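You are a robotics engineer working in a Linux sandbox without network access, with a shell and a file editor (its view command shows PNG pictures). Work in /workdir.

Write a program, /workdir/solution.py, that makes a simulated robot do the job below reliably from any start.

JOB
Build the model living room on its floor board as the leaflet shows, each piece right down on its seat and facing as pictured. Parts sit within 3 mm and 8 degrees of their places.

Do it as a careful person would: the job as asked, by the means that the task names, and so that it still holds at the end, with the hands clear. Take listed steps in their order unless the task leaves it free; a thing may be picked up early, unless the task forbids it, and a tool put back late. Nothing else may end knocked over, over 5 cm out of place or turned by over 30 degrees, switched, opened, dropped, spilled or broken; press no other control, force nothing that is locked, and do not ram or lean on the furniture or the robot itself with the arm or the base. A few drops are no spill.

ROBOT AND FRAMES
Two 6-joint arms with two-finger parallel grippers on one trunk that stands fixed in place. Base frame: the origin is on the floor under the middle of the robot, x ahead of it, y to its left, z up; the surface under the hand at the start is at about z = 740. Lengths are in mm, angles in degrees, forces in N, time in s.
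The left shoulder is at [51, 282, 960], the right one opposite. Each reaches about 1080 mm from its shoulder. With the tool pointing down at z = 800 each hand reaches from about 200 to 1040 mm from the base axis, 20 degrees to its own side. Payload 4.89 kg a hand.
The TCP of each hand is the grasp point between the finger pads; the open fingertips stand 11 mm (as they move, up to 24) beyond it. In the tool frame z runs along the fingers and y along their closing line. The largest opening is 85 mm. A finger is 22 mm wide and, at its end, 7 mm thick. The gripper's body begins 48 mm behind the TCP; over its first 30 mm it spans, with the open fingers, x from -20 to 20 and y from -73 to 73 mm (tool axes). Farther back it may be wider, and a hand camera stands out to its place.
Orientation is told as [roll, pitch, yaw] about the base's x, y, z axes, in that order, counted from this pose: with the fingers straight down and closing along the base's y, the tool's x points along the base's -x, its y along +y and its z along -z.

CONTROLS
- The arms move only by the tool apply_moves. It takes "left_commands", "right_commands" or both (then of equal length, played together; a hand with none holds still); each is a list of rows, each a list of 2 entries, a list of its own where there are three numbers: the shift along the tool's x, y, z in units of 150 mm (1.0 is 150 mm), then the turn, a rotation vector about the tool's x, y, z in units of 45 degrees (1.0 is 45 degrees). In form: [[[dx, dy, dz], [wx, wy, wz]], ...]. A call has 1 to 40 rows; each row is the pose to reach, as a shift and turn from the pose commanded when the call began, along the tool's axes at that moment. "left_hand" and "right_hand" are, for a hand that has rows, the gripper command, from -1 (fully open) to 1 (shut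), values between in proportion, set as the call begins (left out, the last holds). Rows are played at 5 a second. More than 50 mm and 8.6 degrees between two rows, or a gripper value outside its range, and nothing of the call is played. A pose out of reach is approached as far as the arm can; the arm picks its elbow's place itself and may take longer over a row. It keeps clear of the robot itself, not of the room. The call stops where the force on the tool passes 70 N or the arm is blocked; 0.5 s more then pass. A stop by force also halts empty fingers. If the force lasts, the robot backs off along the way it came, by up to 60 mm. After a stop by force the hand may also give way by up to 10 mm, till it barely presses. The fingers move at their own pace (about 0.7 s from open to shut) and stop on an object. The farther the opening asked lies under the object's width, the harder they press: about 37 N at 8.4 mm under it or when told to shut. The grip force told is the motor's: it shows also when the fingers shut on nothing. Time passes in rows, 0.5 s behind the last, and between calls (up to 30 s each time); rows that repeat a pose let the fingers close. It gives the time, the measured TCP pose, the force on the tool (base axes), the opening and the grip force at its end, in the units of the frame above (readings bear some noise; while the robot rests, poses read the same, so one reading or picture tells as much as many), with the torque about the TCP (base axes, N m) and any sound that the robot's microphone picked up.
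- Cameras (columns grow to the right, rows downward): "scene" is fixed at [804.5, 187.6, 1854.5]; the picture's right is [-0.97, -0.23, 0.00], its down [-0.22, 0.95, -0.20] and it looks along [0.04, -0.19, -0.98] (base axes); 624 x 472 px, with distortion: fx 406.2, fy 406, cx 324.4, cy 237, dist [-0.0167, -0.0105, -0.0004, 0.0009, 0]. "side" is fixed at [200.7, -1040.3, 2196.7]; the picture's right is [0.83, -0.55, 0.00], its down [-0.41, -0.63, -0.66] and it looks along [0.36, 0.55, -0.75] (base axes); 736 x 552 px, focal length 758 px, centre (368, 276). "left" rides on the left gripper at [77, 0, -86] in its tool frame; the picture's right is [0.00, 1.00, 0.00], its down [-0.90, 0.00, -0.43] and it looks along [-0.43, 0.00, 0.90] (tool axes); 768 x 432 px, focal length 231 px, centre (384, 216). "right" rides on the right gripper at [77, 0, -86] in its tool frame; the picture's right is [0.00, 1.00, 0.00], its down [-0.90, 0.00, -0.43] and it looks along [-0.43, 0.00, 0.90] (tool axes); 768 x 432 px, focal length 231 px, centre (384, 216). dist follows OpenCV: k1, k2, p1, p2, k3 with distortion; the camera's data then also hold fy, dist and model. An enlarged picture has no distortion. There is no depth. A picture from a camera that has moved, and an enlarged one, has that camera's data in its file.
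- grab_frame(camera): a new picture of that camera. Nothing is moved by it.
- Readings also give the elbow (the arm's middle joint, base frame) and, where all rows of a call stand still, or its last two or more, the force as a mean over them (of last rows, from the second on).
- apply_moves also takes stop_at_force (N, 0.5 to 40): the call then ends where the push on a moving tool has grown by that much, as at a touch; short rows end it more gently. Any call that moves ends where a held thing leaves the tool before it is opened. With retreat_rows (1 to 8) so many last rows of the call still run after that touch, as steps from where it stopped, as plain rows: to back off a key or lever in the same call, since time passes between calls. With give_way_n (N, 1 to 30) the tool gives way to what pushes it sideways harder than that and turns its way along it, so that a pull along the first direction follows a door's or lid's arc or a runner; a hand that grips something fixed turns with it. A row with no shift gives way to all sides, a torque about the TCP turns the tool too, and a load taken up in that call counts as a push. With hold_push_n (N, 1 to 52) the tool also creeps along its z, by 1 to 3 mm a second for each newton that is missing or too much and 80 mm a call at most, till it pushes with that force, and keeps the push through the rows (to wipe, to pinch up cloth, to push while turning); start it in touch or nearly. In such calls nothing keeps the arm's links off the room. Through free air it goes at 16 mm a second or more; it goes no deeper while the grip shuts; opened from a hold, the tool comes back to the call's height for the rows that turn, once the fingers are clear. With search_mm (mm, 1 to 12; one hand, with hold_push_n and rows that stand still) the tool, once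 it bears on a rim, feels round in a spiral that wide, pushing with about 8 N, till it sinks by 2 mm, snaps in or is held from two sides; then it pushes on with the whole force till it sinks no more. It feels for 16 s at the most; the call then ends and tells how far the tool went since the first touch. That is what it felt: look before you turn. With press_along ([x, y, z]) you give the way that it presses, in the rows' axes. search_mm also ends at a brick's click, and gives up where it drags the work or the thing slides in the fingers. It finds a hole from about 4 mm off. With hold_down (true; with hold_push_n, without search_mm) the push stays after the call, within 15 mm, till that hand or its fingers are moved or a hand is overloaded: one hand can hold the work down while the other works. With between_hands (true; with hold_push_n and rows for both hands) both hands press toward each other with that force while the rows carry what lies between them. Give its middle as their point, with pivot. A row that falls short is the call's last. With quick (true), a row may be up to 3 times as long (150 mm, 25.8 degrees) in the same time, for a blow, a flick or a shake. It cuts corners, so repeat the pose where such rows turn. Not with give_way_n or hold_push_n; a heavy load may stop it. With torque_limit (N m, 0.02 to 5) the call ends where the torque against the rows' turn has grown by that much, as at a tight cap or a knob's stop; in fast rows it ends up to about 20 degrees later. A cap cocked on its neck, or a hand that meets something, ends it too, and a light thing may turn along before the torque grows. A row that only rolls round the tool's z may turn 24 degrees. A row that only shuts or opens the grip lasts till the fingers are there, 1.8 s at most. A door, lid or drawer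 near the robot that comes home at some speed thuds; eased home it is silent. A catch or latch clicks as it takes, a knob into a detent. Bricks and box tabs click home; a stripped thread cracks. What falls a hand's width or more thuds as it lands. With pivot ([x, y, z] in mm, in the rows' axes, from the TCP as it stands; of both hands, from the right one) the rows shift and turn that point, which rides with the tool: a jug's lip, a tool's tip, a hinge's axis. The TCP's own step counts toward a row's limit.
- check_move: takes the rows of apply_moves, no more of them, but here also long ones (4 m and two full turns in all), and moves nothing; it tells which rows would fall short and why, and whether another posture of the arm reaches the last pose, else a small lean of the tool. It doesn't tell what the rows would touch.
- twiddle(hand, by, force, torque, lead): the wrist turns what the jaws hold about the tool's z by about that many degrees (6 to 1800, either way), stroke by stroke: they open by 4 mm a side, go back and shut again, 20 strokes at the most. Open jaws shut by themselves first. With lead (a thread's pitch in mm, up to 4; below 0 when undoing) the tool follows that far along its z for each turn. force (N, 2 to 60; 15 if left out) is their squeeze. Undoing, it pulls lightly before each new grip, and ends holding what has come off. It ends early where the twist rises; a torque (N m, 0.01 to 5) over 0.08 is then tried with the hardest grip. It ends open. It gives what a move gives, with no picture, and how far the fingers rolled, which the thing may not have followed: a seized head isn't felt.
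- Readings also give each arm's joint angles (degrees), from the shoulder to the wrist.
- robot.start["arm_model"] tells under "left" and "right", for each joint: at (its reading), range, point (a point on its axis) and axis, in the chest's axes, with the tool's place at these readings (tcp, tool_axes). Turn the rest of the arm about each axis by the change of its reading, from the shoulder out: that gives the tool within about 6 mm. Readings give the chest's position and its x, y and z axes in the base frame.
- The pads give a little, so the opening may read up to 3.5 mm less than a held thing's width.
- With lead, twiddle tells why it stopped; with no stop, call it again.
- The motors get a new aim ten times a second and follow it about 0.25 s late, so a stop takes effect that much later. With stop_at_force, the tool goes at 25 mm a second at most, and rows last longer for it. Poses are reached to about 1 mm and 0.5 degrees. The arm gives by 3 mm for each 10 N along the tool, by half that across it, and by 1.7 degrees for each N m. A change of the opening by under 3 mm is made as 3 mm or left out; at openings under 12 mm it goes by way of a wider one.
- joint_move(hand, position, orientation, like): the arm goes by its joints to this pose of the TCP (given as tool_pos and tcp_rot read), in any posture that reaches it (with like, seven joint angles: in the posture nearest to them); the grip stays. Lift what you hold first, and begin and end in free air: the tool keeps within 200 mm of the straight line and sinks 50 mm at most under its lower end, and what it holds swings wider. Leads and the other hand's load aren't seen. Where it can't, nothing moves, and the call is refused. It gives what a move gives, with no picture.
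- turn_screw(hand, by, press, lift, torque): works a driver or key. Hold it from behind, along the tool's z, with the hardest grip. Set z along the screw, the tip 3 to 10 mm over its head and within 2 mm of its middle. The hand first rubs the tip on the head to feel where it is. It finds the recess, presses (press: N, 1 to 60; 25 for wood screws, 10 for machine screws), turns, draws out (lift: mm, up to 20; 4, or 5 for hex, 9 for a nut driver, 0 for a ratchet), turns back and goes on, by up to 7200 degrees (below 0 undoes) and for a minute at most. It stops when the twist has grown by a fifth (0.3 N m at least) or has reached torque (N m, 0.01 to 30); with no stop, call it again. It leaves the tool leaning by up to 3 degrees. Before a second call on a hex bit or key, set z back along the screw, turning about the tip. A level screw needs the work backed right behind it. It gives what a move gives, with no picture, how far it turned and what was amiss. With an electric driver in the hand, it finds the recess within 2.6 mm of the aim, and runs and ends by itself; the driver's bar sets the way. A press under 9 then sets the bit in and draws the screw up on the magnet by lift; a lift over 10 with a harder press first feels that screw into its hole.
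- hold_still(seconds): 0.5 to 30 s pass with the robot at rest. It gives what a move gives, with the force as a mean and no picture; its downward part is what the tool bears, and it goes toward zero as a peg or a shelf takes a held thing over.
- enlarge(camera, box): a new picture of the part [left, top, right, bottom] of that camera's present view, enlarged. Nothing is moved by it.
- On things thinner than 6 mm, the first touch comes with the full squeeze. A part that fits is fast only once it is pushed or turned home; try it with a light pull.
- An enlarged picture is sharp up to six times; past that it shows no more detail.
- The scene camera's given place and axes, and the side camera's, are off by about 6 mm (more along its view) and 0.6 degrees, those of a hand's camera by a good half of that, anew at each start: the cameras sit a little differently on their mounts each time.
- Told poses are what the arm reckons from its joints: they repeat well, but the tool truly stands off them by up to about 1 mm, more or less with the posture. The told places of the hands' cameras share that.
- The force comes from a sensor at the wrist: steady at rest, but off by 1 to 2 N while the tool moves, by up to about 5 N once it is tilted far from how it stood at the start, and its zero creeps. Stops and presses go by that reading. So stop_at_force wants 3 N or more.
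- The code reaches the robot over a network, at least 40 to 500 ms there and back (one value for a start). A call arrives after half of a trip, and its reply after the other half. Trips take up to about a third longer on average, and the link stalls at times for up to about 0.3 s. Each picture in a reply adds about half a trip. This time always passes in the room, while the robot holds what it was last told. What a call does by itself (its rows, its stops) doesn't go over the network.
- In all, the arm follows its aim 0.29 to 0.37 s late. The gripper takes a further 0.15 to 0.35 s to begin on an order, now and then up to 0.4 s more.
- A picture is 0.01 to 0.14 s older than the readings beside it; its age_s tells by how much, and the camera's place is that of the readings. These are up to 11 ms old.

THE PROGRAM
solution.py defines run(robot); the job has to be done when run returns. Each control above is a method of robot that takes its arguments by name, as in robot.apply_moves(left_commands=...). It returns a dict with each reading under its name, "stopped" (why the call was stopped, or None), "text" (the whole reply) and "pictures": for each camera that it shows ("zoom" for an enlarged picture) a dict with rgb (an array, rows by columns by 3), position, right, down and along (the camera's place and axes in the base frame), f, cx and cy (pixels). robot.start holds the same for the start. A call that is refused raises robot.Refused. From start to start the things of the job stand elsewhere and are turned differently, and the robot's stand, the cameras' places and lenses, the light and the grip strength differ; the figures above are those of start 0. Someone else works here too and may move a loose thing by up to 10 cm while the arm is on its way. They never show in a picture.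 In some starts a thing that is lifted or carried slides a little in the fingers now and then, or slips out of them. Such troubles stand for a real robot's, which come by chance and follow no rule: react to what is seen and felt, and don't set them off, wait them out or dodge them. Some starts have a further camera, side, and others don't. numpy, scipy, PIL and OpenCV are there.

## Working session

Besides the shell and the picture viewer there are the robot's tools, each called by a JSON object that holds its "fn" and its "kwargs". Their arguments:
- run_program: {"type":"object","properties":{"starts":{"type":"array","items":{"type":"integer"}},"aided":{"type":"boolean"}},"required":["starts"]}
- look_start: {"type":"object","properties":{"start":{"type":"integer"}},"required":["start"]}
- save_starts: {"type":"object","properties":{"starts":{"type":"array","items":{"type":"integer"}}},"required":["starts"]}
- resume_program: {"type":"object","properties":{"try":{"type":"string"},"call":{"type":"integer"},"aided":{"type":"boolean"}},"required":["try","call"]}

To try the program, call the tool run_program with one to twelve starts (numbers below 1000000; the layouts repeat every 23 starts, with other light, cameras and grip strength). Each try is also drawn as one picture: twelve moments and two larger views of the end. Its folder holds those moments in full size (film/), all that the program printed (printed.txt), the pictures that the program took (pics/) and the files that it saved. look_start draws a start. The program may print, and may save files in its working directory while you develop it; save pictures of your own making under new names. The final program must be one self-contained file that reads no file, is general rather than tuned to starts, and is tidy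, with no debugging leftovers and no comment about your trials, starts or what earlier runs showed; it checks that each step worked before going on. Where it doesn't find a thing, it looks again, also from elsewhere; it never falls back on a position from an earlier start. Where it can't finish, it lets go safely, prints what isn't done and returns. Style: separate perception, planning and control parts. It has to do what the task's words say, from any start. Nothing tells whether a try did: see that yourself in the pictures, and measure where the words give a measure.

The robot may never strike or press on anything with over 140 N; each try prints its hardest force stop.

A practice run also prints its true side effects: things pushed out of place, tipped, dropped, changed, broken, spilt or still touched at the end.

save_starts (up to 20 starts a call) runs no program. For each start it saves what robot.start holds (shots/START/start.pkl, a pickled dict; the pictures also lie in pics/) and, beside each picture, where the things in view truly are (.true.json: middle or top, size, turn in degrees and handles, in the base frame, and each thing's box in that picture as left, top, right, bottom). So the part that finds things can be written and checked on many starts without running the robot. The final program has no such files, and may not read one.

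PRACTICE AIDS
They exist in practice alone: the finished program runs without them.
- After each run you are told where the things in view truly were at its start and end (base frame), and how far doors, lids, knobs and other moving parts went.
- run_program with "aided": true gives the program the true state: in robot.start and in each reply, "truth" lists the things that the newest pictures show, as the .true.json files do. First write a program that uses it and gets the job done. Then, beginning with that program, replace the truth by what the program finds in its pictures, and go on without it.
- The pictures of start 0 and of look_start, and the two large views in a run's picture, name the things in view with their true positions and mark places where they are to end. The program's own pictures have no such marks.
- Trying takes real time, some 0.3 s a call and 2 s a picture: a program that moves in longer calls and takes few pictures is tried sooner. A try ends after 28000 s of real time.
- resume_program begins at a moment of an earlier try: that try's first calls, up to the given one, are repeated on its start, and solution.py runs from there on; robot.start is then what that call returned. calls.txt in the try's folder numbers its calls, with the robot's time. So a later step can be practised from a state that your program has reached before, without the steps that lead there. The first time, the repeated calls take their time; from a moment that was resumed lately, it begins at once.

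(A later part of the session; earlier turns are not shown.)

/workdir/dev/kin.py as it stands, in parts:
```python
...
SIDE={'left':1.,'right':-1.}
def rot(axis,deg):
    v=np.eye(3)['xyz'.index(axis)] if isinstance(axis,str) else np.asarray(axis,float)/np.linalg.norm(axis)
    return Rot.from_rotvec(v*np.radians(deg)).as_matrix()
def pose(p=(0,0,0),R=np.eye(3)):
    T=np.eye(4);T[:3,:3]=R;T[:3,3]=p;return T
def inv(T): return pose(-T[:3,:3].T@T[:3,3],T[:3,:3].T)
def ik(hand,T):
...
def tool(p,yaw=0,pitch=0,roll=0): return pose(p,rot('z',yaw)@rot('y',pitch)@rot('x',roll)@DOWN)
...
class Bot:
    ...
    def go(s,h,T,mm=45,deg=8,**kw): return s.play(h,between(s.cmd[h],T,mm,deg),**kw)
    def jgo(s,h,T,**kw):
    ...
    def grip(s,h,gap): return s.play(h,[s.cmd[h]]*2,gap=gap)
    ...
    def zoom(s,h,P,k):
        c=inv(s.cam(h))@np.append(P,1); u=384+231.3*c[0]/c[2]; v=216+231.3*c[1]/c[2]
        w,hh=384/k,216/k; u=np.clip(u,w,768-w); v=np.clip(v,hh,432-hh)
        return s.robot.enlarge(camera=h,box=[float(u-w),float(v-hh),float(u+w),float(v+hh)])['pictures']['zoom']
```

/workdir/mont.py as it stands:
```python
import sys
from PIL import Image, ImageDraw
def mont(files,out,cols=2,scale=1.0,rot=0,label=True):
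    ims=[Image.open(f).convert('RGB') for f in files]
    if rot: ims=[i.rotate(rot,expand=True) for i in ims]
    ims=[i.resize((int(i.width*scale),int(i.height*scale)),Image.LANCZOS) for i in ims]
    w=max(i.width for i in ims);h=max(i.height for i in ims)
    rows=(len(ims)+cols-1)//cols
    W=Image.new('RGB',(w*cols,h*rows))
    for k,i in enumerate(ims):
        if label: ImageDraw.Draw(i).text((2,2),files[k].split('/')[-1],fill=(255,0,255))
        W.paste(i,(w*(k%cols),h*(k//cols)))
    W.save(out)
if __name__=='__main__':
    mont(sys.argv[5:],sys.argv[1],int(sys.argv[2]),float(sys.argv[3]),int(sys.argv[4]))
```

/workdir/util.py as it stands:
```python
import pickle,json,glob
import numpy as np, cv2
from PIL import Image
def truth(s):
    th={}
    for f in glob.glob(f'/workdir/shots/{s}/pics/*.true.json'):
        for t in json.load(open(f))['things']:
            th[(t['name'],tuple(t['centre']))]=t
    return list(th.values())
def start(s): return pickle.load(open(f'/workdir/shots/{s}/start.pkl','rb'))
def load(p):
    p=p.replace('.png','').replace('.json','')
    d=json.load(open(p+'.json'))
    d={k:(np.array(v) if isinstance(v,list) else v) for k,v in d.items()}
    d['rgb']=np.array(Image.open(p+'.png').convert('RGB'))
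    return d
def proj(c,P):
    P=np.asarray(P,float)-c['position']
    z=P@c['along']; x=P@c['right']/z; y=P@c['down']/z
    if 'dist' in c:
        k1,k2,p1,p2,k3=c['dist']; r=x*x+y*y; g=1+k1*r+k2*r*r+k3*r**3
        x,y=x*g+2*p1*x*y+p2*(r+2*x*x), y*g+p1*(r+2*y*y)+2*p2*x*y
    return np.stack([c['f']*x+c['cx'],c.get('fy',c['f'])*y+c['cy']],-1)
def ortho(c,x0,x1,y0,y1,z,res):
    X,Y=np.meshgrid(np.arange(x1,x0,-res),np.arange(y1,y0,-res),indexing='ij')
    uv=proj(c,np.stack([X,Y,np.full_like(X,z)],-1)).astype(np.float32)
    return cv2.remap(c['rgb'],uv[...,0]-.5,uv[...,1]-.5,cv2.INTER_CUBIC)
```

{"fn": "run_program", "kwargs": {"starts": [4]}}

```text
start 4: the program ran to its end; ended at 59 s after 43 calls; force stops 0; side effects: none; picture: runs/004_start4/film.png
truly, at the start (base frame, mm): model window wall middle [1027.0, 179.0, 797.0], turned -90.0 degrees; model fireplace wall middle [1115.0, -383.0, 797.0], turned -88.0 degrees; model sofa base middle [657.0, 212.0, 759.0], turned -116.0 degrees; model sofa arm middle [925.0, 352.0, 753.0], turned -62.0 degrees; model seat cushion middle [855.0, 212.0, 746.0], turned -83.0 degrees; model sofa arm middle [778.0, 302.0, 753.0], turned -76.0 degrees; model seat cushion middle [923.0, 184.0, 746.0], turned -91.0 degrees; model sofa back middle [970.0, 205.0, 761.0], turned -92.0 degrees; model coffee table middle [643.0, -227.0, 760.0], turned -126.0 degrees; model sideboard middle [979.0, -356.0, 775.0], turned -84.0 degrees; model armchair middle [641.0, -482.0, 766.0], turned -99.0 degrees; model trunk middle [942.0, -501.0, 755.0], turned -87.0 degrees; model pouffe middle [847.0, -317.0, 755.0], turned -102.0 degrees; model side table middle [819.0, -396.0, 762.0], turned -63.0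 degrees; model tree middle [729.0, -444.0, 772.0], turned -129.0 degrees; model lamp stand middle [924.0, -313.0, 788.0], turned -92.0 degrees
truly, at the end (base frame, mm): model window wall middle [1027.0, 179.0, 797.0], turned -90.0 degrees; model fireplace wall middle [1115.0, -383.0, 797.0], turned -88.0 degrees; model sofa base middle [657.0, 212.0, 759.0], turned -116.0 degrees; model sofa arm middle [925.0, 352.0, 753.0], turned -62.0 degrees; model seat cushion middle [855.0, 212.0, 746.0], turned -83.0 degrees; model sofa arm middle [778.0, 302.0, 753.0], turned -76.0 degrees; model seat cushion middle [923.0, 184.0, 746.0], turned -91.0 degrees; model sofa back middle [970.0, 205.0, 761.0], turned -92.0 degrees; model coffee table middle [643.0, -227.0, 760.0], turned -126.0 degrees; model sideboard middle [979.0, -356.0, 775.0], turned -84.0 degrees; model armchair middle [641.0, -482.0, 766.0], turned -99.0 degrees; model trunk middle [942.0, -501.0, 755.0], turned -87.0 degrees; model pouffe middle [847.0, -317.0, 755.0], turned -102.0 degrees; model side table middle [819.0, -396.0, 762.0], turned -63.0 degrees; model tree middle [729.0, -444.0, 772.0], turned -129.0 degrees; model lamp stand middle [924.0, -313.0, 788.0], turned -92.0 degrees
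79,  18.3101831 ]), np.float64(169.02881655769716))
[ 18.9  38.1  75.1 127.3  94.7  18.4] (array([-0.5, -0.1,  0.4]), array([ 0.1 ,  0.2 , -0.07]))
right (array([ 18.56716579,  59.62734743,  35.18550844,  94.81285587,
        90.        , -71.43283421]), np.float64(38.148120563191924))
[ 18.6  59.7  34.9  94.6  90.  -71.5] (array([ 0.1,  0.4, -0.1]), array([-0. ,  0.1,  0.1]))
right (array([ 16.57083849,  50.84597908,  51.87924652, 102.7252256 ,
        90.        ,  76.57083849]), np.float64(82.16647073100762))
[ 16.6  50.8  52.1 103.   90.1  76.6] (array([-0.1, -0.2, -0.5]), array([-0.04, -0.14,  0.  ]))
right (array([  18.64246158,   45.93571165,   63.57053171,  117.34777964,
         96.22517137, -141.78461326]), np.float64(122.30947819205585))
[  18.7   46.    63.5  117.4   96.4 -141.8] (array([ 0.3,  0. , -0.3]), array([-0.13, -0.06, -0.02]))
right (array([  20.81406796,   46.28132978,   83.11867718,  161.62467905,
        104.46361179, -158.38446262]), np.float64(205.27231281496586))
[  20.7   46.3   83.   161.4  104.2 -158.4] (array([ 0.3,  0.2, -0.3]), array([0.18, 0.18, 0.01]))
left (array([23.70243241, 69.58195926, 15.48165457, 85.06361382, 90.        ,
       23.70243241]), np.float64(7.432732050108257))
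[23.7 69.5 15.6 85.1 90.1 23.7] (array([-0.6,  0.1, -0.6]), array([ 0.1,  0.1, -0. ]))
left (array([ 27.31520534,  47.30079519,  58.63375858, 119.32577237,
        96.82102136,  26.5135154 ]), np.float64(104.45399491456237))
[ 27.3  47.3  58.8 119.5  96.7  26.5] (array([-0.3, -0.2, -0.5]), array([-0.19, -0.  , -0.05]))
left (array([ 21.05438484,  64.83708602,  24.97396198,  89.81104799,
        90.        , -68.94561516]), np.float64(19.29409093090021))
[ 21.1  64.7  25.3  90.1  90.  -69.1] (array([-0.1, -0.3, -0.1]), array([-0. , -0.2, -0.1]))
left (array([24.23119313, 63.36459725, 27.88261778, 91.24721503, 90.        ,
       84.23119313]), np.float64(24.026485193057283))
[24.3 63.4 27.9 91.3 90.1 84.3] (array([ 0.2, -0.2,  0. ]), array([ 0.04, -0.14, -0.  ]))
left (array([  26.52230095,   56.2934327 ,   43.92928436,  107.14035698,
         97.23888086, -133.91580675]), np.float64(59.20153615636718))
[  26.4   56.3   43.8  106.9   97.  -134. ] (array([-0.2,  0.1,  0.1]), array([-0.2 ,  0.25, -0.02]))
left (array([  29.35019567,   53.88776408,   67.18053017,  151.10025817,
        108.88321542, -150.75815932]), np.float64(136.18169498308941))
[  29.3   53.9   67.2  151.3  108.8 -150.9] (array([ 0.2, -0.1,  0.3]), array([-0.07, -0.11, -0.06]))
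```

```bash
cd /workdir; ls runs/004_start4 runs/004_start4/pics/*png | tr '\n' ' ' | sed 's#runs/004_start4/pics/##g'; python3 mont.py tmp/a.png 2 1 0 $(ls runs/004_start4/pics/*png | sed -n '5,6p;9,10p;15,16p')
```

```text
000_left.png 000_right.png 000_scene.png 000_side.png 002_right.png 003_zoom.png 005_right.png 006_zoom.png 009_right.png 010_zoom.png 013_right.png 014_zoom.png 017_right.png 018_zoom.png 020_right.png 021_zoom.png 025_left.png 026_zoom.png 028_left.png 030_zoom.png 032_left.png 033_zoom.png 036_left.png 037_zoom.png 040_left.png 041_zoom.png 043_left.png 044_zoom.png 047_zoom.png 048_zoom.png 049_zoom.png 050_zoom.png 051_zoom.png  runs/004_start4: calls.txt film film.png log.pkl pics printed.txt solution.py 
```

View /workdir/tmp/a.png

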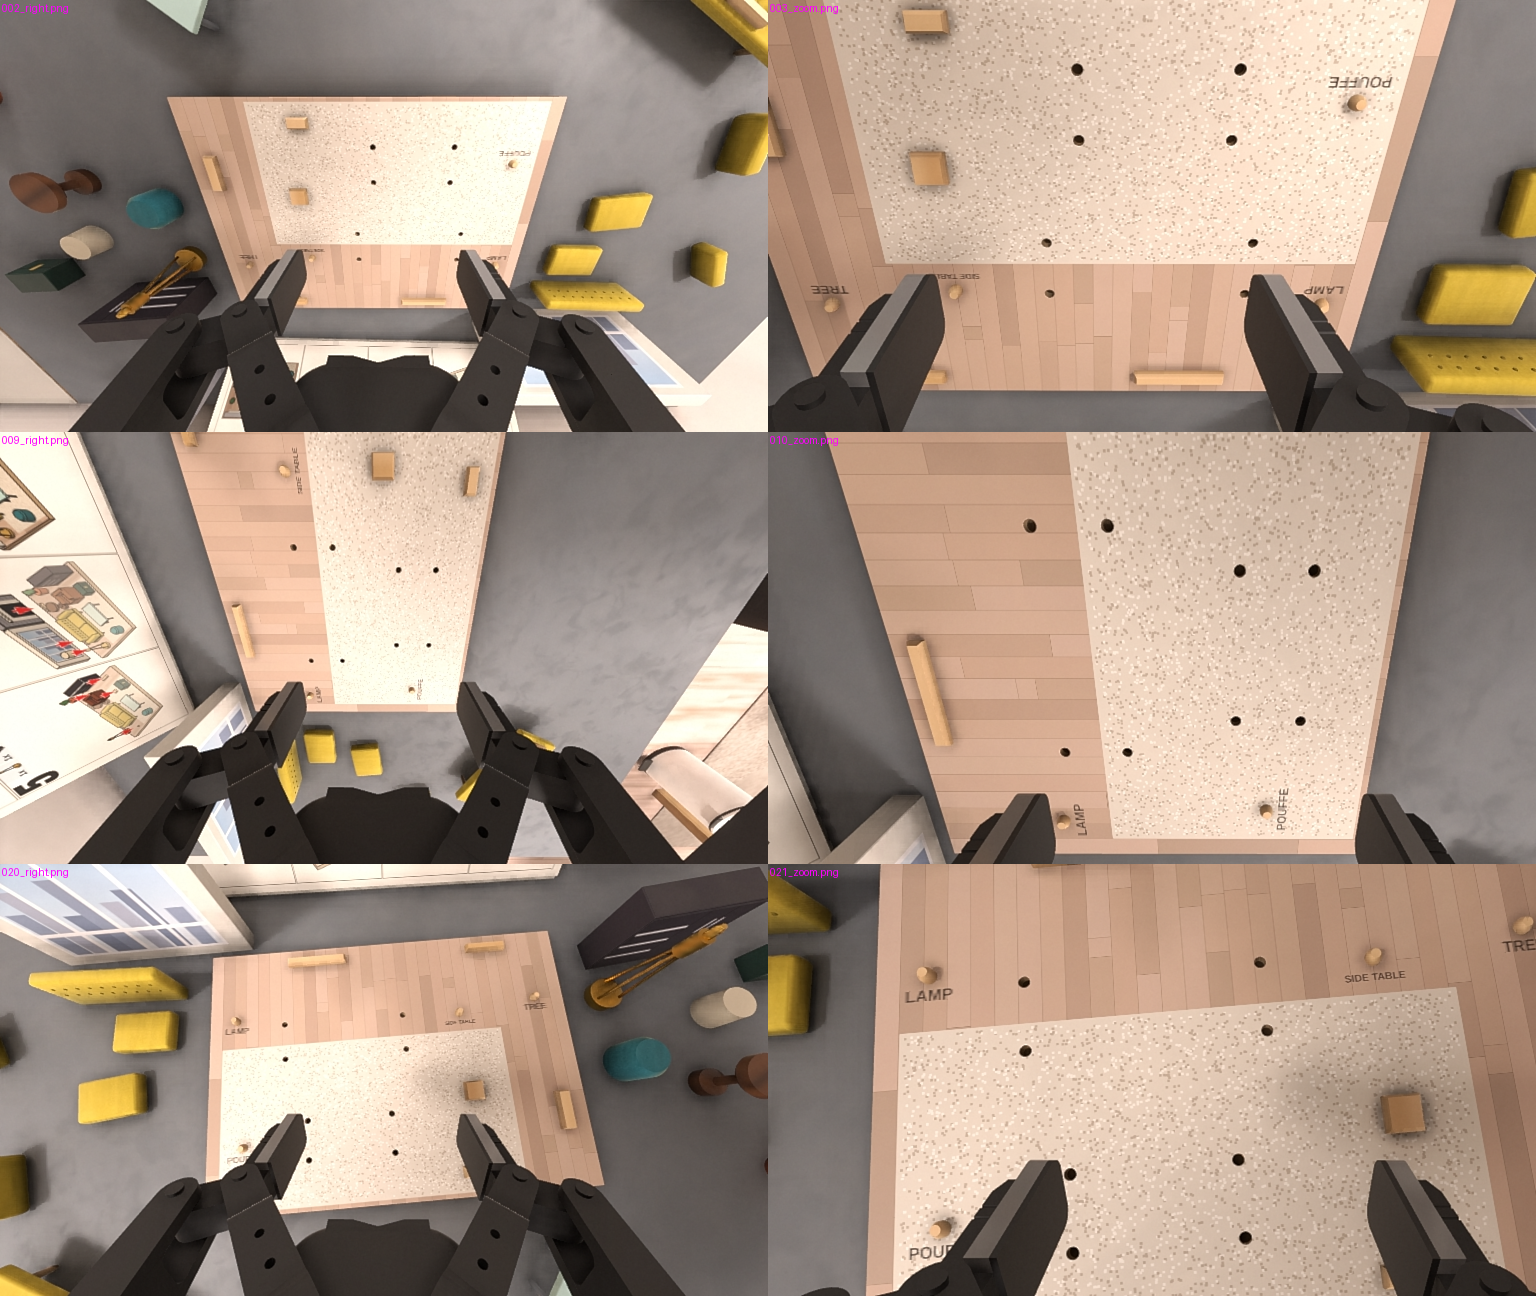

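View /workdir/runs/004_start4/film.png

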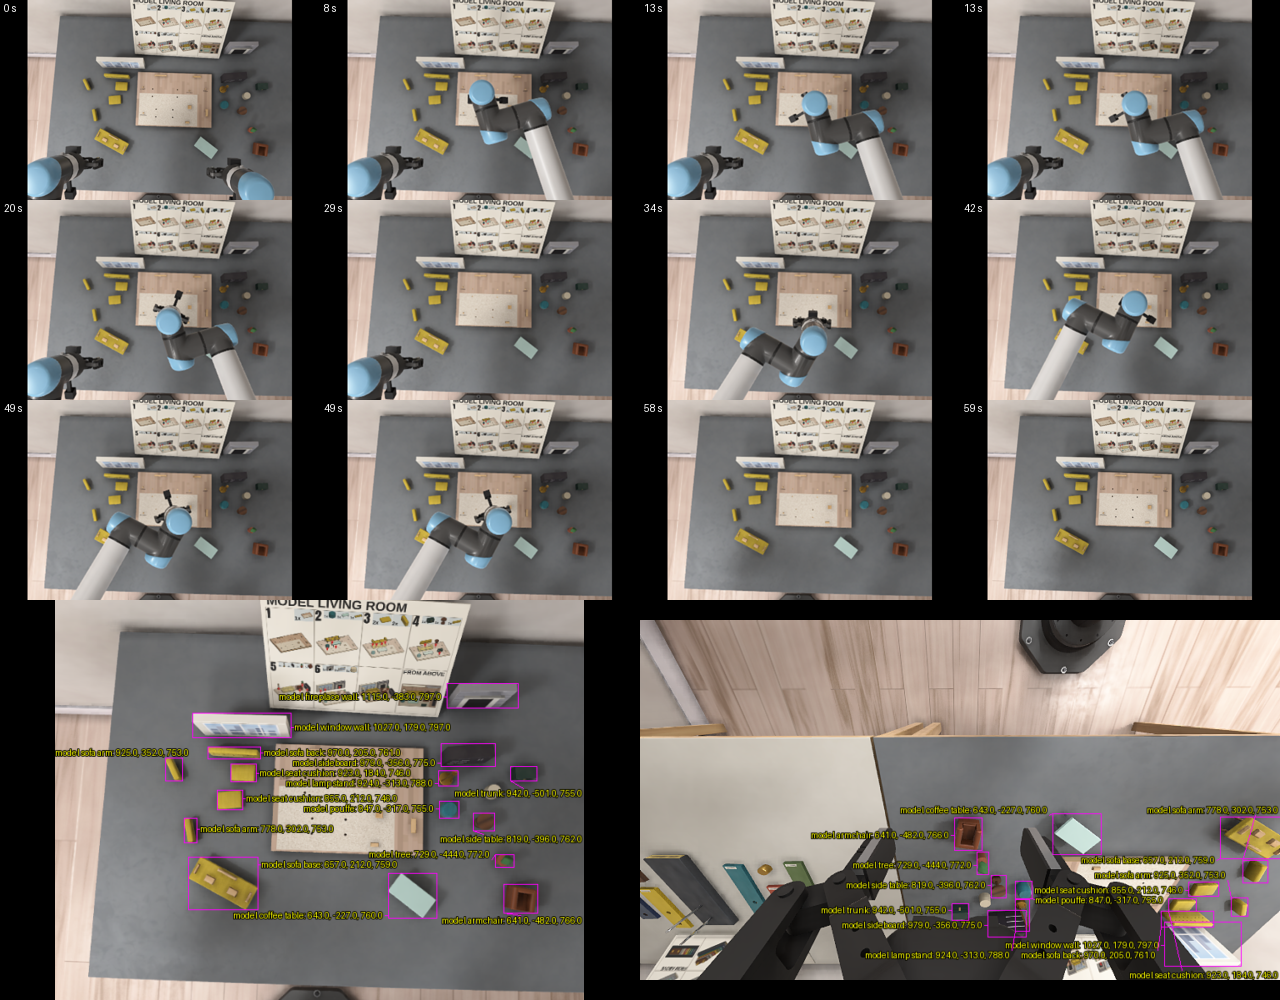

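```bash
cd /workdir && cat > dev/ba.py <<'EOF'
import sys; sys.path.insert(0,'/workdir'); sys.path.insert(0,'/workdir/dev')
from util import *; from kin import *
from scipy.optimize import least_squares
from scipy import ndimage as ndi
np.set_printoptions(precision=2,suppress=True,linewidth=160)
log=pickle.load(open('runs/004_start4/log.pkl','rb'))
def camT(c):
    R=np.stack([c['right'],c['down'],c['along']],1);u,_,v=np.linalg.svd(R);return pose(c['position'],u@v)
def back(c,uv,z,T=None):
    T=camT(c) if T is None else T
    d=np.c_[(uv[:,0]-c['cx'])/c['f'],(uv[:,1]-c['cy'])/c['f'],np.ones(len(uv))]@T[:3,:3].T
    return T[:3,3]+d*((z-T[2,3])/d[:,2:])
def holes(c):
    g=c['rgb'].astype(np.float32).mean(2); bg=cv2.medianBlur(g.astype(np.uint8),41).astype(np.float32)
    m=(g<0.62*bg)&(bg>110); L,n=ndi.label(m); out=[]
    for i,sl in enumerate(ndi.find_objects(L)):
        mm=ndi.binary_fill_holes(L[sl]==i+1); a=mm.sum()
        if 6<a<400 and a>0.6*mm.size and g[sl][mm].min()<0.45*bg[sl].mean():
            y,x=np.nonzero(mm); out.append((x.mean()+sl[1].start+.5,y.mean()+sl[0].start+.5))
    return np.array(out).reshape(-1,2)
c=log[24][2]; H=back(c,holes(c),752); H=H[np.lexsort((H[:,1],np.round(H[:,0]/10)))]
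obs=[]
for k,(h,T,c) in enumerate(log):
    uv=holes(c)
    if not len(uv): continue
    P=back(c,uv,752); D=np.linalg.norm(P[:,None]-H[None],axis=2)
    for j in range(len(H)):
        if D[:,j].min()<16: obs.append((k,j,uv[D[:,j].argmin()]))
def cor(v): return pose(v[:3],Rot.from_rotvec(v[3:6],degrees=True).as_matrix())
idx={'right':0,'left':1,'scene':2}
def CT(x,k):
    h,T,c=log[k]; C=camT(c)@cor(x[6*idx[h]:6*idx[h]+6])
    if h=='left': C[:3,3]+=x[18:21]/2
    if h=='right': C[:3,3]-=x[18:21]/2
    return C
def res(x):
    Hh=x[21:].reshape(-1,3); r=[]
    Cs={k:inv(CT(x,k)) for k in range(len(log))}
    for k,j,uv in obs:
        c=log[k][2]; p=Cs[k]@np.append(Hh[j],1)
        r+=list((p[:2]/p[2]-(uv-[c['cx'],c['cy']])/c['f'])*p[2])
    return np.r_[r,x[:18]*np.tile([.05,.05,.05,.5,.5,.5],3)]
s=least_squares(res,np.r_[np.zeros(21),H.ravel()],loss='soft_l1',f_scale=.5); X=s.x
if __name__=='__main__':
    print(H); print(s.x[:18].reshape(3,6),s.x[18:21]); print(s.x[21:].reshape(-1,3))
    r=s.fun[:-18].reshape(-1,2); ks=np.array([o[0] for o in obs])
    for k in np.unique(ks): print(k,log[k][0],(ks==k).sum(),r[ks==k].mean(0),r[ks==k].std(0), (inv(log[k][1])@camT(log[k][2]))[:3,3] if k<24 else '',Rot.from_matrix((inv(log[k][1])@camT(log[k][2]))[:3,:3]).as_euler('xyz',degrees=True) if k<24 else '')
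EOF
python3 dev/ba.py
```

```text
[[ 783.98  -69.6   752.  ]
 [ 784.98   11.06  752.  ]
 [ 791.93   79.29  752.  ]
 [ 820.43  -70.13  752.  ]
 [ 821.52   10.72  752.  ]
 [ 882.86  -90.97  752.  ]
 [ 884.29   30.37  752.  ]
 [ 915.52 -224.58  752.  ]
 [ 919.32  -91.26  752.  ]
 [ 920.7    30.07  752.  ]
 [ 919.19   69.29  752.  ]
 [ 918.62   73.53  752.  ]
 [ 919.1    77.68  752.  ]]
[[  2.33   1.74  -8.42  -0.11  -0.32  -0.  ]
 [ -3.79  -0.15   0.78  -0.08   0.71  -0.04]
 [-54.01   6.17   5.59  -0.01   2.76  -1.  ]] [-1.53  0.71  1.07]
[[ 778.49  -69.55  759.04]
 [ 778.49   10.51  759.11]
 [ 792.05   78.05  746.76]
 [ 814.52  -69.54  759.13]
 [ 814.53   10.51  759.21]
 [ 876.5   -89.58  759.06]
 [ 876.45   30.46  759.43]
 [ 912.58 -224.06  756.1 ]
 [ 912.64  -89.55  758.96]
 [ 912.48   30.54  759.35]
 [ 907.8    70.72  765.69]
 [ 908.3    72.74  763.24]
 [ 908.44   73.31  762.99]]
0 right 7 [-0.11 -0.04] [0.13 0.15] [ 77.75   0.25 -85.47] [-25.55   0.04  89.94]
1 right 11 [0.66 0.41] [1.07 0.9 ] [ 77.95  -0.05 -85.46] [-25.59   0.09  89.94]
2 right 6 [ 0.06 -0.01] [0.19 0.12] [ 77.79   0.18 -85.71] [-25.49  -0.03  89.92]
3 right 9 [ 0.54 -1.04] [1.82 3.06] [ 77.71   0.08 -85.59] [-25.45  -0.03  89.9 ]
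4 right 9 [-0.03 -0.12] [0.37 0.28] [ 76.4    0.98 -85.7 ] [-25.55   0.05  89.93]
5 right 12 [ 0.14 -0.57] [0.39 0.79] [ 76.6    0.98 -85.9 ] [-25.52  -0.04  89.98]
6 right 8 [ 0.01 -0.05] [0.15 0.12] [ 77.81  -0.68 -86.04] [-25.54   0.01  89.93]
7 right 11 [-0.6   1.22] [2.05 2.35] [ 77.86  -0.77 -86.04] [-25.54   0.01  89.9 ]
8 right 9 [-0.04 -0.01] [0.1  0.21] [ 75.8   -0.24 -85.94] [-25.44  -0.09  89.82]
9 right 12 [-0.17  0.72] [0.2  1.01] [ 75.8   -0.11 -86.24] [-25.45  -0.09  89.83]
10 right 9 [-0.01  0.11] [0.26 0.86] [ 75.92  -0.27 -86.19] [-25.41  -0.01  89.95]
11 right 10 [0.01 0.32] [0.34 0.99] [ 75.91  -0.37 -86.19] [-25.42   0.02  89.96]
12 left 9 [0.24 0.1 ] [1.41 0.79] [ 76.55   0.05 -85.37] [-25.6   -0.05  89.97]
13 left 11 [-0.97  0.78] [5.77 1.62] [ 76.85  -0.05 -85.87] [-25.6   -0.12  89.96]
14 left 12 [ 0.98 -0.63] [1.68 2.56] [ 76.59  -0.5  -85.85] [-25.61   0.09  89.97]
15 left 12 [-1.67  0.45] [4.68 0.83] [ 76.47  -0.5  -85.92] [-25.57   0.13  89.97]
16 left 13 [0.69 0.42] [2.69 1.17] [ 76.6    0.56 -85.3 ] [-25.48  -0.    89.97]
17 left 11 [-0.2  -1.01] [0.07 1.72] [ 76.7    0.46 -85.1 ] [-25.47   0.01  89.93]
18 left 12 [ 2.09 -1.1 ] [3.05 1.99] [ 77.12  -0.31 -85.43] [-25.5   -0.01  89.97]
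19 left 12 [ 0.08 -0.14] [0.97 1.21] [ 77.17  -0.22 -85.43] [-25.5   -0.    90.01]
20 left 9 [-0.34 -0.18] [0.99 0.24] [ 76.79   0.12 -85.38] [-25.42  -0.01  89.95]
21 left 12 [ 0.86 -0.94] [2.14 2.18] [ 76.85   0.24 -85.37] [-25.42  -0.01  89.91]
22 left 8 [0.5  0.35] [0.96 0.41] [ 76.48   0.42 -85.47] [-25.41  -0.02  90.  ]
23 left 12 [ 0.69 -0.79] [2.6 2.2] [ 76.47   0.52 -85.47] [-25.41  -0.04  89.99]
24 scene 13 [ 0.25 -0.46] [1.18 1.88]  
25 scene 7 [-1.42  0.13] [1.74 0.37]  
26 scene 3 [0.13 0.18] [0.12 0.26]  
27 scene 6 [ 0.04 -1.47] [0.21 2.53]  
28 scene 3 [ 0.01 -0.54] [0.12 0.94]  
```

```bash
cd /workdir && sed -i 's/^obs=\[\]/H=H[[0,1,3,4,5,6,8,9]]; obs=[]/' dev/ba.py && python3 dev/ba.py | cut -c1-60 | tail -42; grep -o '(array(\[ *-\?[0-9]\.[0-9 ],.*' runs/004_start4/printed.txt
```

```text
 [919.32 -91.26 752.  ]
 [920.7   30.07 752.  ]]
[[ 2.22  1.44 -8.38 -0.16 -0.29 -0.06]
 [-1.91 -0.4   0.29 -0.16  0.3  -0.26]
 [-1.52  1.11  1.73 -0.24  0.04 -0.72]] [-1.61  0.79  0.89]
[[778.46 -69.68 759.11]
 [778.37  10.45 759.07]
 [814.53 -69.62 759.16]
 [814.46  10.5  759.1 ]
 [876.55 -89.55 759.21]
 [876.49  30.61 759.2 ]
 [912.62 -89.46 759.23]
 [912.6   30.75 759.08]]
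0 right 7 [-0.09 -0.03] [0.12 0.12] [ 77.75   0.25 -85.47] [
1 right 7 [0.04 0.04] [0.03 0.05] [ 77.95  -0.05 -85.46] [-2
2 right 6 [ 0.06 -0.06] [0.18 0.09] [ 77.79   0.18 -85.71] [
3 right 8 [-0.09  0.  ] [0.09 0.07] [ 77.71   0.08 -85.59] [
4 right 8 [-0.08  0.02] [0.1  0.12] [ 76.4    0.98 -85.7 ] [
5 right 8 [ 0.07 -0.  ] [0.07 0.04] [ 76.6    0.98 -85.9 ] [
6 right 8 [0.01 0.  ] [0.12 0.13] [ 77.81  -0.68 -86.04] [-2
7 right 8 [ 0.05 -0.03] [0.05 0.08] [ 77.86  -0.77 -86.04] [
8 right 8 [-0.01 -0.02] [0.06 0.12] [ 75.8   -0.24 -85.94] [
9 right 8 [-0.07  0.12] [0.05 0.04] [ 75.8   -0.11 -86.24] [
10 right 8 [ 0.05 -0.07] [0.12 0.09] [ 75.92  -0.27 -86.19] 
11 right 8 [0.07 0.03] [0.06 0.06] [ 75.91  -0.37 -86.19] [-
12 left 8 [-0.31 -0.11] [0.26 0.1 ] [ 76.55   0.05 -85.37] [
13 left 8 [0.1  0.22] [0.08 0.04] [ 76.85  -0.05 -85.87] [-2
14 left 7 [-0.05  0.03] [0.18 0.11] [ 76.59  -0.5  -85.85] [
15 left 8 [-0.   -0.06] [0.09 0.07] [ 76.47  -0.5  -85.92] [
16 left 8 [-0.05 -0.08] [0.05 0.09] [ 76.6    0.56 -85.3 ] [
17 left 8 [-0.15  0.01] [0.05 0.07] [ 76.7    0.46 -85.1 ] [
18 left 8 [0.11 0.05] [0.07 0.07] [ 77.12  -0.31 -85.43] [-2
19 left 8 [0.08 0.1 ] [0.06 0.05] [ 77.17  -0.22 -85.43] [-2
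20 left 8 [ 0.18 -0.12] [0.09 0.05] [ 76.79   0.12 -85.38] [
21 left 8 [ 0.06 -0.06] [0.03 0.04] [ 76.85   0.24 -85.37] [
22 left 7 [0.06 0.01] [0.09 0.06] [ 76.48   0.42 -85.47] [-2
23 left 8 [-0.26  0.02] [0.58 0.08] [ 76.47   0.52 -85.47] [
24 scene 8 [0.02 0.05] [0.07 0.07]  
25 scene 4 [-0.    0.07] [0.05 0.03]  
26 scene 2 [0.1  0.08] [0.12 0.08]  
27 scene 5 [-0.07 -0.41] [0.03 0.86]  
28 scene 3 [-0.01 -0.69] [0.09 1.02]  
(array([0.2, 0.5, 0.1]), array([-0.1,  0.1,  0. ]))
(array([-0.5, -0.1,  0.4]), array([ 0.1 ,  0.2 , -0.07]))
(array([ 0.1,  0.4, -0.1]), array([-0. ,  0.1,  0.1]))
(array([-0.1, -0.2, -0.5]), array([-0.04, -0.14,  0.  ]))
(array([ 0.3,  0. , -0.3]), array([-0.13, -0.06, -0.02]))
(array([ 0.3,  0.2, -0.3]), array([0.18, 0.18, 0.01]))
(array([-0.6,  0.1, -0.6]), array([ 0.1,  0.1, -0. ]))
(array([-0.3, -0.2, -0.5]), array([-0.19, -0.  , -0.05]))
(array([-0.1, -0.3, -0.1]), array([-0. , -0.2, -0.1]))
(array([ 0.2, -0.2,  0. ]), array([ 0.04, -0.14, -0.  ]))
(array([-0.2,  0.1,  0.1]), array([-0.2 ,  0.25, -0.02]))
(array([ 0.2, -0.1,  0.3]), array([-0.07, -0.11, -0.06]))
```

```bash
cd /workdir && cat > dev/b2.py <<'EOF'
from ba import *
def fixed(k):
    c=dict(log[k][2]); T=CT(X,k); c['position']=T[:3,3]; c['right'],c['down'],c['along']=T[:3,:3].T; return c
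cams=[fixed(k) for k in range(len(log))]
pickle.dump(cams,open('tmp/cams4.pkl','wb'))
def grid(im,x1,y1,res,step=20):
    im=im.copy()
    for x in np.arange(np.floor(x1/step)*step,x1-res*im.shape[0],-step):
        r=int(round((x1-x)/res)); im[r,::3]=(255,0,0); cv2.putText(im,str(int(x)),(2,r-2),0,.4,(0,255,255))
    for y in np.arange(np.floor(y1/step)*step,y1-res*im.shape[1]+res,-step):
        r=int(round((y1-y)/res)); im[::3,r]=(255,0,0); cv2.putText(im,str(int(y)),(r+2,10),0,.4,(0,255,255))
    return im
Image.fromarray(grid(ortho(cams[24],720.,1020,-270.,130,759.15,.28),1020,130,.28)).save('tmp/a.png')
EOF
python3 dev/b2.py
```

```text
(no output)
```

View /workdir/tmp/a.png

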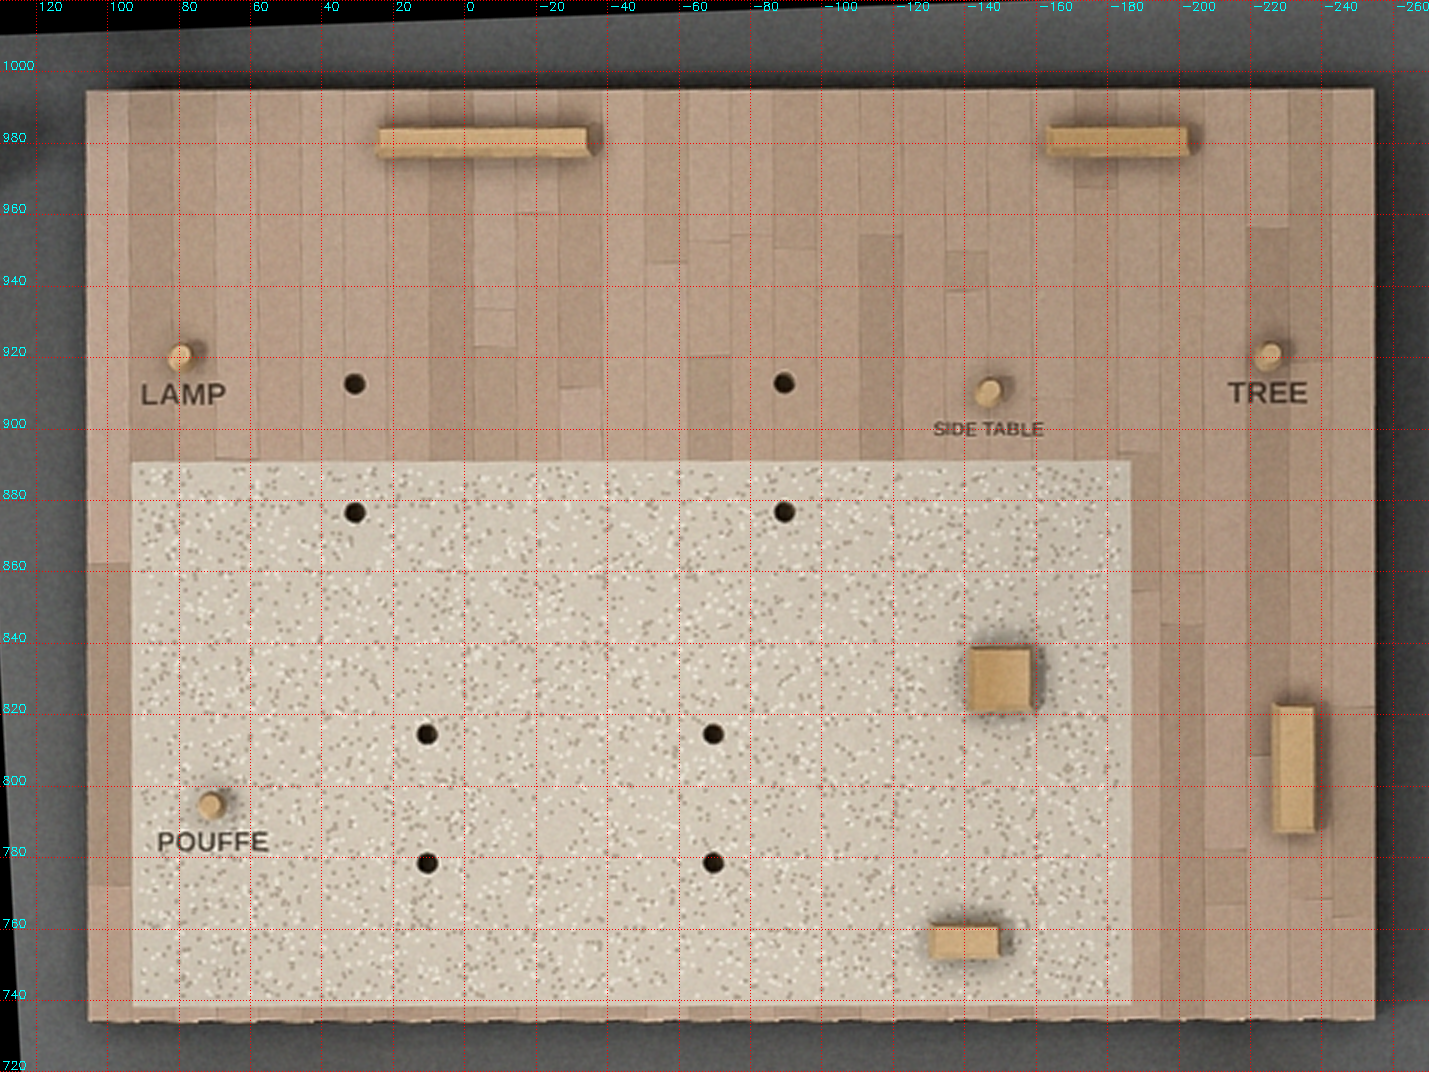

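```bash
cd /workdir && cat >> dev/kin.py <<'EOF'
CAM=pose([77,0,-86],np.array([[0,1,0],[-np.cos(.445),0,-np.sin(.445)],[-np.sin(.445),0,np.cos(.445)]]).T)
def frame(p,z,x):
    z=np.array(z,float);z/=np.linalg.norm(z);x=np.array(x,float);x-=z*(x@z);x/=np.linalg.norm(x);return pose(p,np.stack([x,np.cross(z,x),z],1))
def lookpose(h,eye,at,up=0):
    best=None
    for r in range(0,360,10):
        T=frame(eye,np.subtract(at,eye),[.3,.2,1])@pose(R=rot('z',r)@rot('x',-up))@inv(CAM)
        q,sl=ik(h,T)
        if q is None or sl<5 or abs(q[5])>170 or not 15<q[4]<165 or q[2]>150: continue
        low=min((T@[0,y,z,1])[2] for y,z in ((50,12),(-50,12),(73,-60),(-73,-60),(0,-242)))
        sc=min(low,900)-abs(q[5])*.1
        if best is None or sc>best[0]: best=(sc,T,low)
    return best[1] if best else None
EOF
cat > dev/t2.py <<'EOF'
import pickle
def run(robot):
    b=Bot(robot); log=[]
    def show(h,name):
        s=SIDE[h]; o='left' if s<0 else 'right'
        T=frame((560,70*s,1000),(.3,-s,0),(0,0,1)); b.jgo(h,T); return T,o
    T,o=show('right','')
    for eye,at,k in (((560,-100,1250),(540,-140,1000),1.6),((700,-60,1110),(540,-140,1020),1.3)):
        L=lookpose(o,eye,at,15); b.jgo(o,L)
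        for g in (85,40,0):
            b.grip('right',g); log.append((f'grip{g}',o,b.T(o),b.T('right'),b.zoom(o,at,k),b.r['right_finger_gap']))
    b.jgo(o,tool((450,400,1100)))
    b.jgo('right',tool((800,-60,900)))
    for g in (85,70,58,42,30,20,14,0):
        b.grip('right',g); print(g,b.r['right_finger_gap']); log.append((f'own{g}','right',b.T('right'),b.T('right'),robot.grab_frame(camera='right')['pictures']['right'],b.r['right_finger_gap']))
    for name,h,p,yaw,w in (('coffee','right',(643,-227,778),-126,52),('pouffe','right',(847,-317,772),0,40),('chair','right',(641,-482,775),-9,56),('shade','right',(880,-418,772),0,36),('side','right',(819,-396,785),60,40),
          ('base','left',(657,212,772),-116,58),('cushion','left',(855,212,768),7,59),('arm','left',(778,302,772),14,15)):
        o='left' if h=='right' else 'right'; s=SIDE[h]
        b.jgo(o,tool((450,-400*s,1100)))
        G=tool(p,yaw); U=tool(np.add(p,(0,0,110)),yaw)
        b.jgo(h,U,gap=w+22); b.go(h,G); r=b.grip(h,w-9); print(name,r[h+'_finger_gap'],r[h+'_grip_force'],r[h+'_contact_force'])
        b.go(h,U); r=robot.hold_still(seconds=2); print(r[h+'_mean force'])
        T,o=show(h,name); at=(T@[0,0,30,1])[:3]
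        for e in ((0,0,165),(70,-60*s,140)):
            L=lookpose(o,(T@np.append(e,1))[:3],at,15)
            if L is None: L=lookpose(o,(T@[60,0,155,1])[:3],at,15)
            b.jgo(o,L)
            log.append((name,o,b.T(o),b.T(h),b.zoom(o,at,4 if name not in('base','coffee') else 2),b.r[h+'_finger_gap']))
        b.jgo(o,tool((450,-400*s,1100)))
        b.jgo(h,U); log.append((name+'own',h,b.T(h),b.T(h),b.zoom(h,(U@[0,0,20,1])[:3],2),b.r[h+'_finger_gap']))
        b.go(h,G,mm=25); b.grip(h,w+20); b.go(h,U)
    pickle.dump(log,open('log.pkl','wb'))
EOF
cat dev/kin.py dev/t2.py > solution.py; python3 -c "
from solution import *
np.set_printoptions(precision=1,suppress=True)
for eye,at,k in (((560,-100,1250),(540,-140,1000),1.6),((700,-60,1110),(540,-140,1020),1.3)):
  L=lookpose('left',eye,at,15); print(L,ik('left',L) if L is not None else 0)
T=frame((560,-70,1000),(.3,1,0),(0,0,1));print(ik('right',T));at=(T@[0,0,30,1])[:3]
for e in ((0,0,165),(70,60,140),(60,0,155)):
  L=lookpose('left',(T@np.append(e,1))[:3],at,15); print(L,ik('left',L) if L is not None else 0)
"
```

```text
[[  -1.    -0.    -0.3  612.1]
 [   0.     1.    -0.2 -116. ]
 [   0.3   -0.2   -1.  1148.2]
 [   0.     0.     0.     1. ]] (array([29.3, 49.5, 16.7, 57.2, 74.9, 27.2]), np.float64(8.640382770970291))
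[[   0.2   -0.6   -0.8  618.4]
 [  -0.7    0.5   -0.5  -52.1]
 [   0.7    0.6   -0.3 1028.8]
 [   0.     0.     0.     1. ]] (array([15.2, 61. , 24.6, 24. , 43.8, 64.7]), np.float64(18.675241443401774))
(array([ -2.1,  43.4, 116.6, 250.1,  14.6, 180. ]), np.float64(386.983675918598))
[[ -0.2  -0.9  -0.3 595.9]
 [  0.3   0.3  -0.9 -11.4]
 [  0.9  -0.3   0.2 942.6]
 [  0.    0.    0.    1. ]] (array([  6.7,  58.5,  62.6,  -6.8,  16.5, -54.1]), np.float64(118.61705152709135))
[[ -0.5  -0.5  -0.7 632.9]
 [  0.1   0.8  -0.6 -12.5]
 [  0.9  -0.4  -0.3 974.2]
 [  0.    0.    0.    1. ]] (array([11.3, 55.8, 42.6, 38. , 42.6,  0.2]), np.float64(55.635279212243745))
[[ -0.7  -0.6  -0.4 624.1]
 [  0.1   0.5  -0.9  -0.5]
 [  0.7  -0.6  -0.3 978.1]
 [  0.    0.    0.    1. ]] (array([ 6.6, 37.1, 79.8, 73.6, 25. ,  3. ]), np.float64(190.0895409798726))
```

```bash
cd /workdir && python3 - <<'EOF'
s=open('dev/t2.py').read()
s=s.replace("T=frame((560,70*s,1000),(.3,-s,0),(0,0,1))","T=frame((520,110*s,960),(.35,-s,0),(-1,0,0))")
s=s.replace("(((560,-100,1250),(540,-140,1000),1.6),((700,-60,1110),(540,-140,1020),1.3))","(((470,-130,1200),(480,-170,960),1.8),((460,70,1060),(480,-160,960),2))")
s=s.replace("((0,0,165),(70,-60*s,140))","((0,0,215),(0,-120*s,170))").replace("[60,0,155,1]","[0,-40*s,210,1]")
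open('dev/t2.py','w').write(s)
EOF
cat dev/kin.py dev/t2.py > solution.py; python3 -c "
from solution import *
np.set_printoptions(precision=1,suppress=True)
for eye,at,k in (((470,-130,1200),(480,-170,960),1.8),((460,70,1060),(480,-160,960),2)):
  L=lookpose('left',eye,at,15); print(L[:3,2:].T,ik('left',L) if L is not None else 0)
for h,o in (('right','left'),('left','right')):
 s=SIDE[h];T=frame((520,110*s,960),(.35,-s,0),(-1,0,0));print(ik(h,T));at=(T@[0,0,30,1])[:3]
 for e in ((0,0,215),(0,-120*s,170)):
  L=lookpose(o,(T@np.append(e,1))[:3],at,15); print((T@np.append(e,1))[:3],L[:3,2:].T,ik(o,L) if L is not None else 0)
"
```

```text
[[  -0.1   -0.    -1. ]
 [ 516.8 -187.4 1111.5]] (array([41.3, 39.2, 41. , 77.6, 85. , -3.6]), np.float64(51.561720837738335))
[[  -0.1   -0.9   -0.4]
 [ 527.2  -18.9 1030. ]] (array([  9.8,  16.4, 113. , 136.6,  25. ,   3. ]), np.float64(365.2998540063677))
(array([ -8. ,  47.3, 125. , 262.3,  11.2,  90. ]), np.float64(438.6585224306259))
[591.   92.9 960. ] [[ -0.5  -0.9  -0.1]
 [612.4 -19.  978.3]] (array([  7.9,  48.6,  64. ,  31.3,  21.6, -99.4]), np.float64(123.9812313370038))
[ 576.2   50.5 1080. ] [[ -0.4  -0.7  -0.6]
 [609.  -25.7 999.7]] (array([12.3, 33.5, 76. , 85.3, 40.4, -2.1]), np.float64(172.73342276490098))
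(array([ -8. ,  47.3, 125. , 262.3,  11.2,  90. ]), np.float64(438.6585224306259))
[591.  -92.9 960. ] [[ -0.5   0.9  -0. ]
 [614.1  19.6 971.2]] (array([  7.9,  50.5,  62.2,  28. ,  21.7, -95.7]), np.float64(117.12157419455491))
[ 576.2  -50.5 1080. ] [[ -0.4   0.7  -0.6]
 [608.6  23.9 997.9]] (array([12.1, 33.4, 76.5, 85.5, 40. , -0.1]), np.float64(175.13665290568895))
```

```bash
cd /workdir && sed -i 's/(.35,-s,0)/(.5,-s,0)/' dev/t2.py && cat dev/kin.py dev/t2.py > solution.py; python3 -c "
import sys; sys.path.insert(0,'dev')
from util import *
c=load('runs/003_start4/pics/009_zoom'); k=pickle.load(open('tmp/cams4.pkl','rb'))[24]
for a in ('position','right','down','along'): c[a]=k[a]
for uv,z in (((322,118),772),((311,123),741),((288,238),785)):
  d=c['along']+c['right']*(uv[0]-c['cx'])/c['f']+c['down']*(uv[1]-c['cy'])/c['f']; print(c['position']+d*(z-c['position'][2])/d[2])
"
```

```text
[ 894.01210967 -422.49953924  772.        ]
[ 895.77606448 -426.75502766  741.        ]
[ 819.27817049 -396.72365727  785.        ]
```

```bash
cd /workdir && sed -i 's/(880,-418,772)/(895,-426,770)/' dev/t2.py && cat dev/kin.py dev/t2.py > solution.py
```

```text
(no output)
```

{"fn": "run_program", "kwargs": {"starts": [4]}}

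```text
start 4: the program ran to its end; ended at 366 s after 169 calls; force stops 0; side effects: none; picture: runs/005_start4/film.png
truly, at the start (base frame, mm): model window wall middle [1027.0, 179.0, 797.0], turned -90.0 degrees; model fireplace wall middle [1115.0, -383.0, 797.0], turned -88.0 degrees; model sofa base middle [657.0, 212.0, 759.0], turned -116.0 degrees; model sofa arm middle [925.0, 352.0, 753.0], turned -62.0 degrees; model seat cushion middle [855.0, 212.0, 746.0], turned -83.0 degrees; model sofa arm middle [778.0, 302.0, 753.0], turned -76.0 degrees; model seat cushion middle [923.0, 184.0, 746.0], turned -91.0 degrees; model sofa back middle [970.0, 205.0, 761.0], turned -92.0 degrees; model coffee table middle [643.0, -227.0, 760.0], turned -126.0 degrees; model sideboard middle [979.0, -356.0, 775.0], turned -84.0 degrees; model armchair middle [641.0, -482.0, 766.0], turned -99.0 degrees; model trunk middle [942.0, -501.0, 755.0], turned -87.0 degrees; model pouffe middle [847.0, -317.0, 755.0], turned -102.0 degrees; model side table middle [819.0, -396.0, 762.0], turned -63.0 degrees; model tree middle [729.0, -444.0, 772.0], turned -129.0 degrees; model lamp stand middle [924.0, -313.0, 788.0], turned -92.0 degrees
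truly, at the end (base frame, mm): model window wall middle [1027.0, 179.0, 797.0], turned -90.0 degrees; model fireplace wall middle [1115.0, -383.0, 797.0], turned -88.0 degrees; model sofa base middle [656.0, 212.0, 759.0], turned -116.0 degrees; model sofa arm middle [925.0, 352.0, 753.0], turned -62.0 degrees; model seat cushion middle [857.0, 211.0, 746.0], turned -83.0 degrees; model sofa arm middle [779.0, 301.0, 753.0], turned -76.0 degrees; model seat cushion middle [923.0, 184.0, 746.0], turned -91.0 degrees; model sofa back middle [970.0, 205.0, 761.0], turned -92.0 degrees; model coffee table middle [643.0, -227.0, 760.0], turned -126.0 degrees; model sideboard middle [979.0, -356.0, 775.0], turned -84.0 degrees; model armchair middle [641.0, -480.0, 766.0], turned -99.0 degrees; model trunk middle [942.0, -501.0, 755.0], turned -87.0 degrees; model pouffe middle [848.0, -318.0, 755.0], turned -102.0 degrees; model side table middle [819.0, -396.0, 762.0], turned -63.0 degrees; model tree middle [729.0, -444.0, 772.0], turned -129.0 degrees; model lamp stand middle [876.0, -271.0, 763.0], turned -129.0 degrees
85 85.2
70 70.5
58 58.5
42 42.3
30 30.0
20 20.1
14 14.1
0 0.0
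coffee 51.6 22.6 [-0.1, -0.4, 0.2]
[0.02, -0.34, -0.66]
pouffe 39.3 22.2 [0.1, -0.4, 0.6]
[0.17, -0.03, -0.19]
chair 80.7 12.1 [2.3, 0.7, 24.1]
STOP stopped in row 3 (right hand): the held thing left the tool; the commanded pose is now the measured one
[0.05, -0.34, -0.3]
shade 33.9 22.3 [0.5, -0.4, 0.3]
[0.43, -0.74, -0.55]
side 38.7 22.9 [0.4, -0.4, 0.4]
[0.13, -0.69, -0.13]
base 57.6 22.8 [-0.9, 0.2, 0.0]
[-0.84, -0.11, -1.47]
cushion 59.1 19.6 [-0.8, 0.1, 0.5]
[-0.94, -0.23, -0.57]
arm 15.3 19.4 [-0.8, -0.1, 0.3]
[-1.0, -0.21, -0.4]
```

```bash
cd /workdir; python3 -c "
import pickle
from PIL import Image
from mont import mont
log=pickle.load(open('runs/005_start4/log.pkl','rb'))
fs=[]
for i,l in enumerate(log):
    f=f'tmp/{i}_{l[0]}.png'; Image.fromarray(l[4]['rgb']).save(f); fs.append(f)
mont(fs[:6]+[fs[9],fs[13]],'tmp/a.png',2,.9)
mont([f for f in fs[14:] if 'chair' not in f],'tmp/b.png',3,.65)
"
```

```text
(no output)
```

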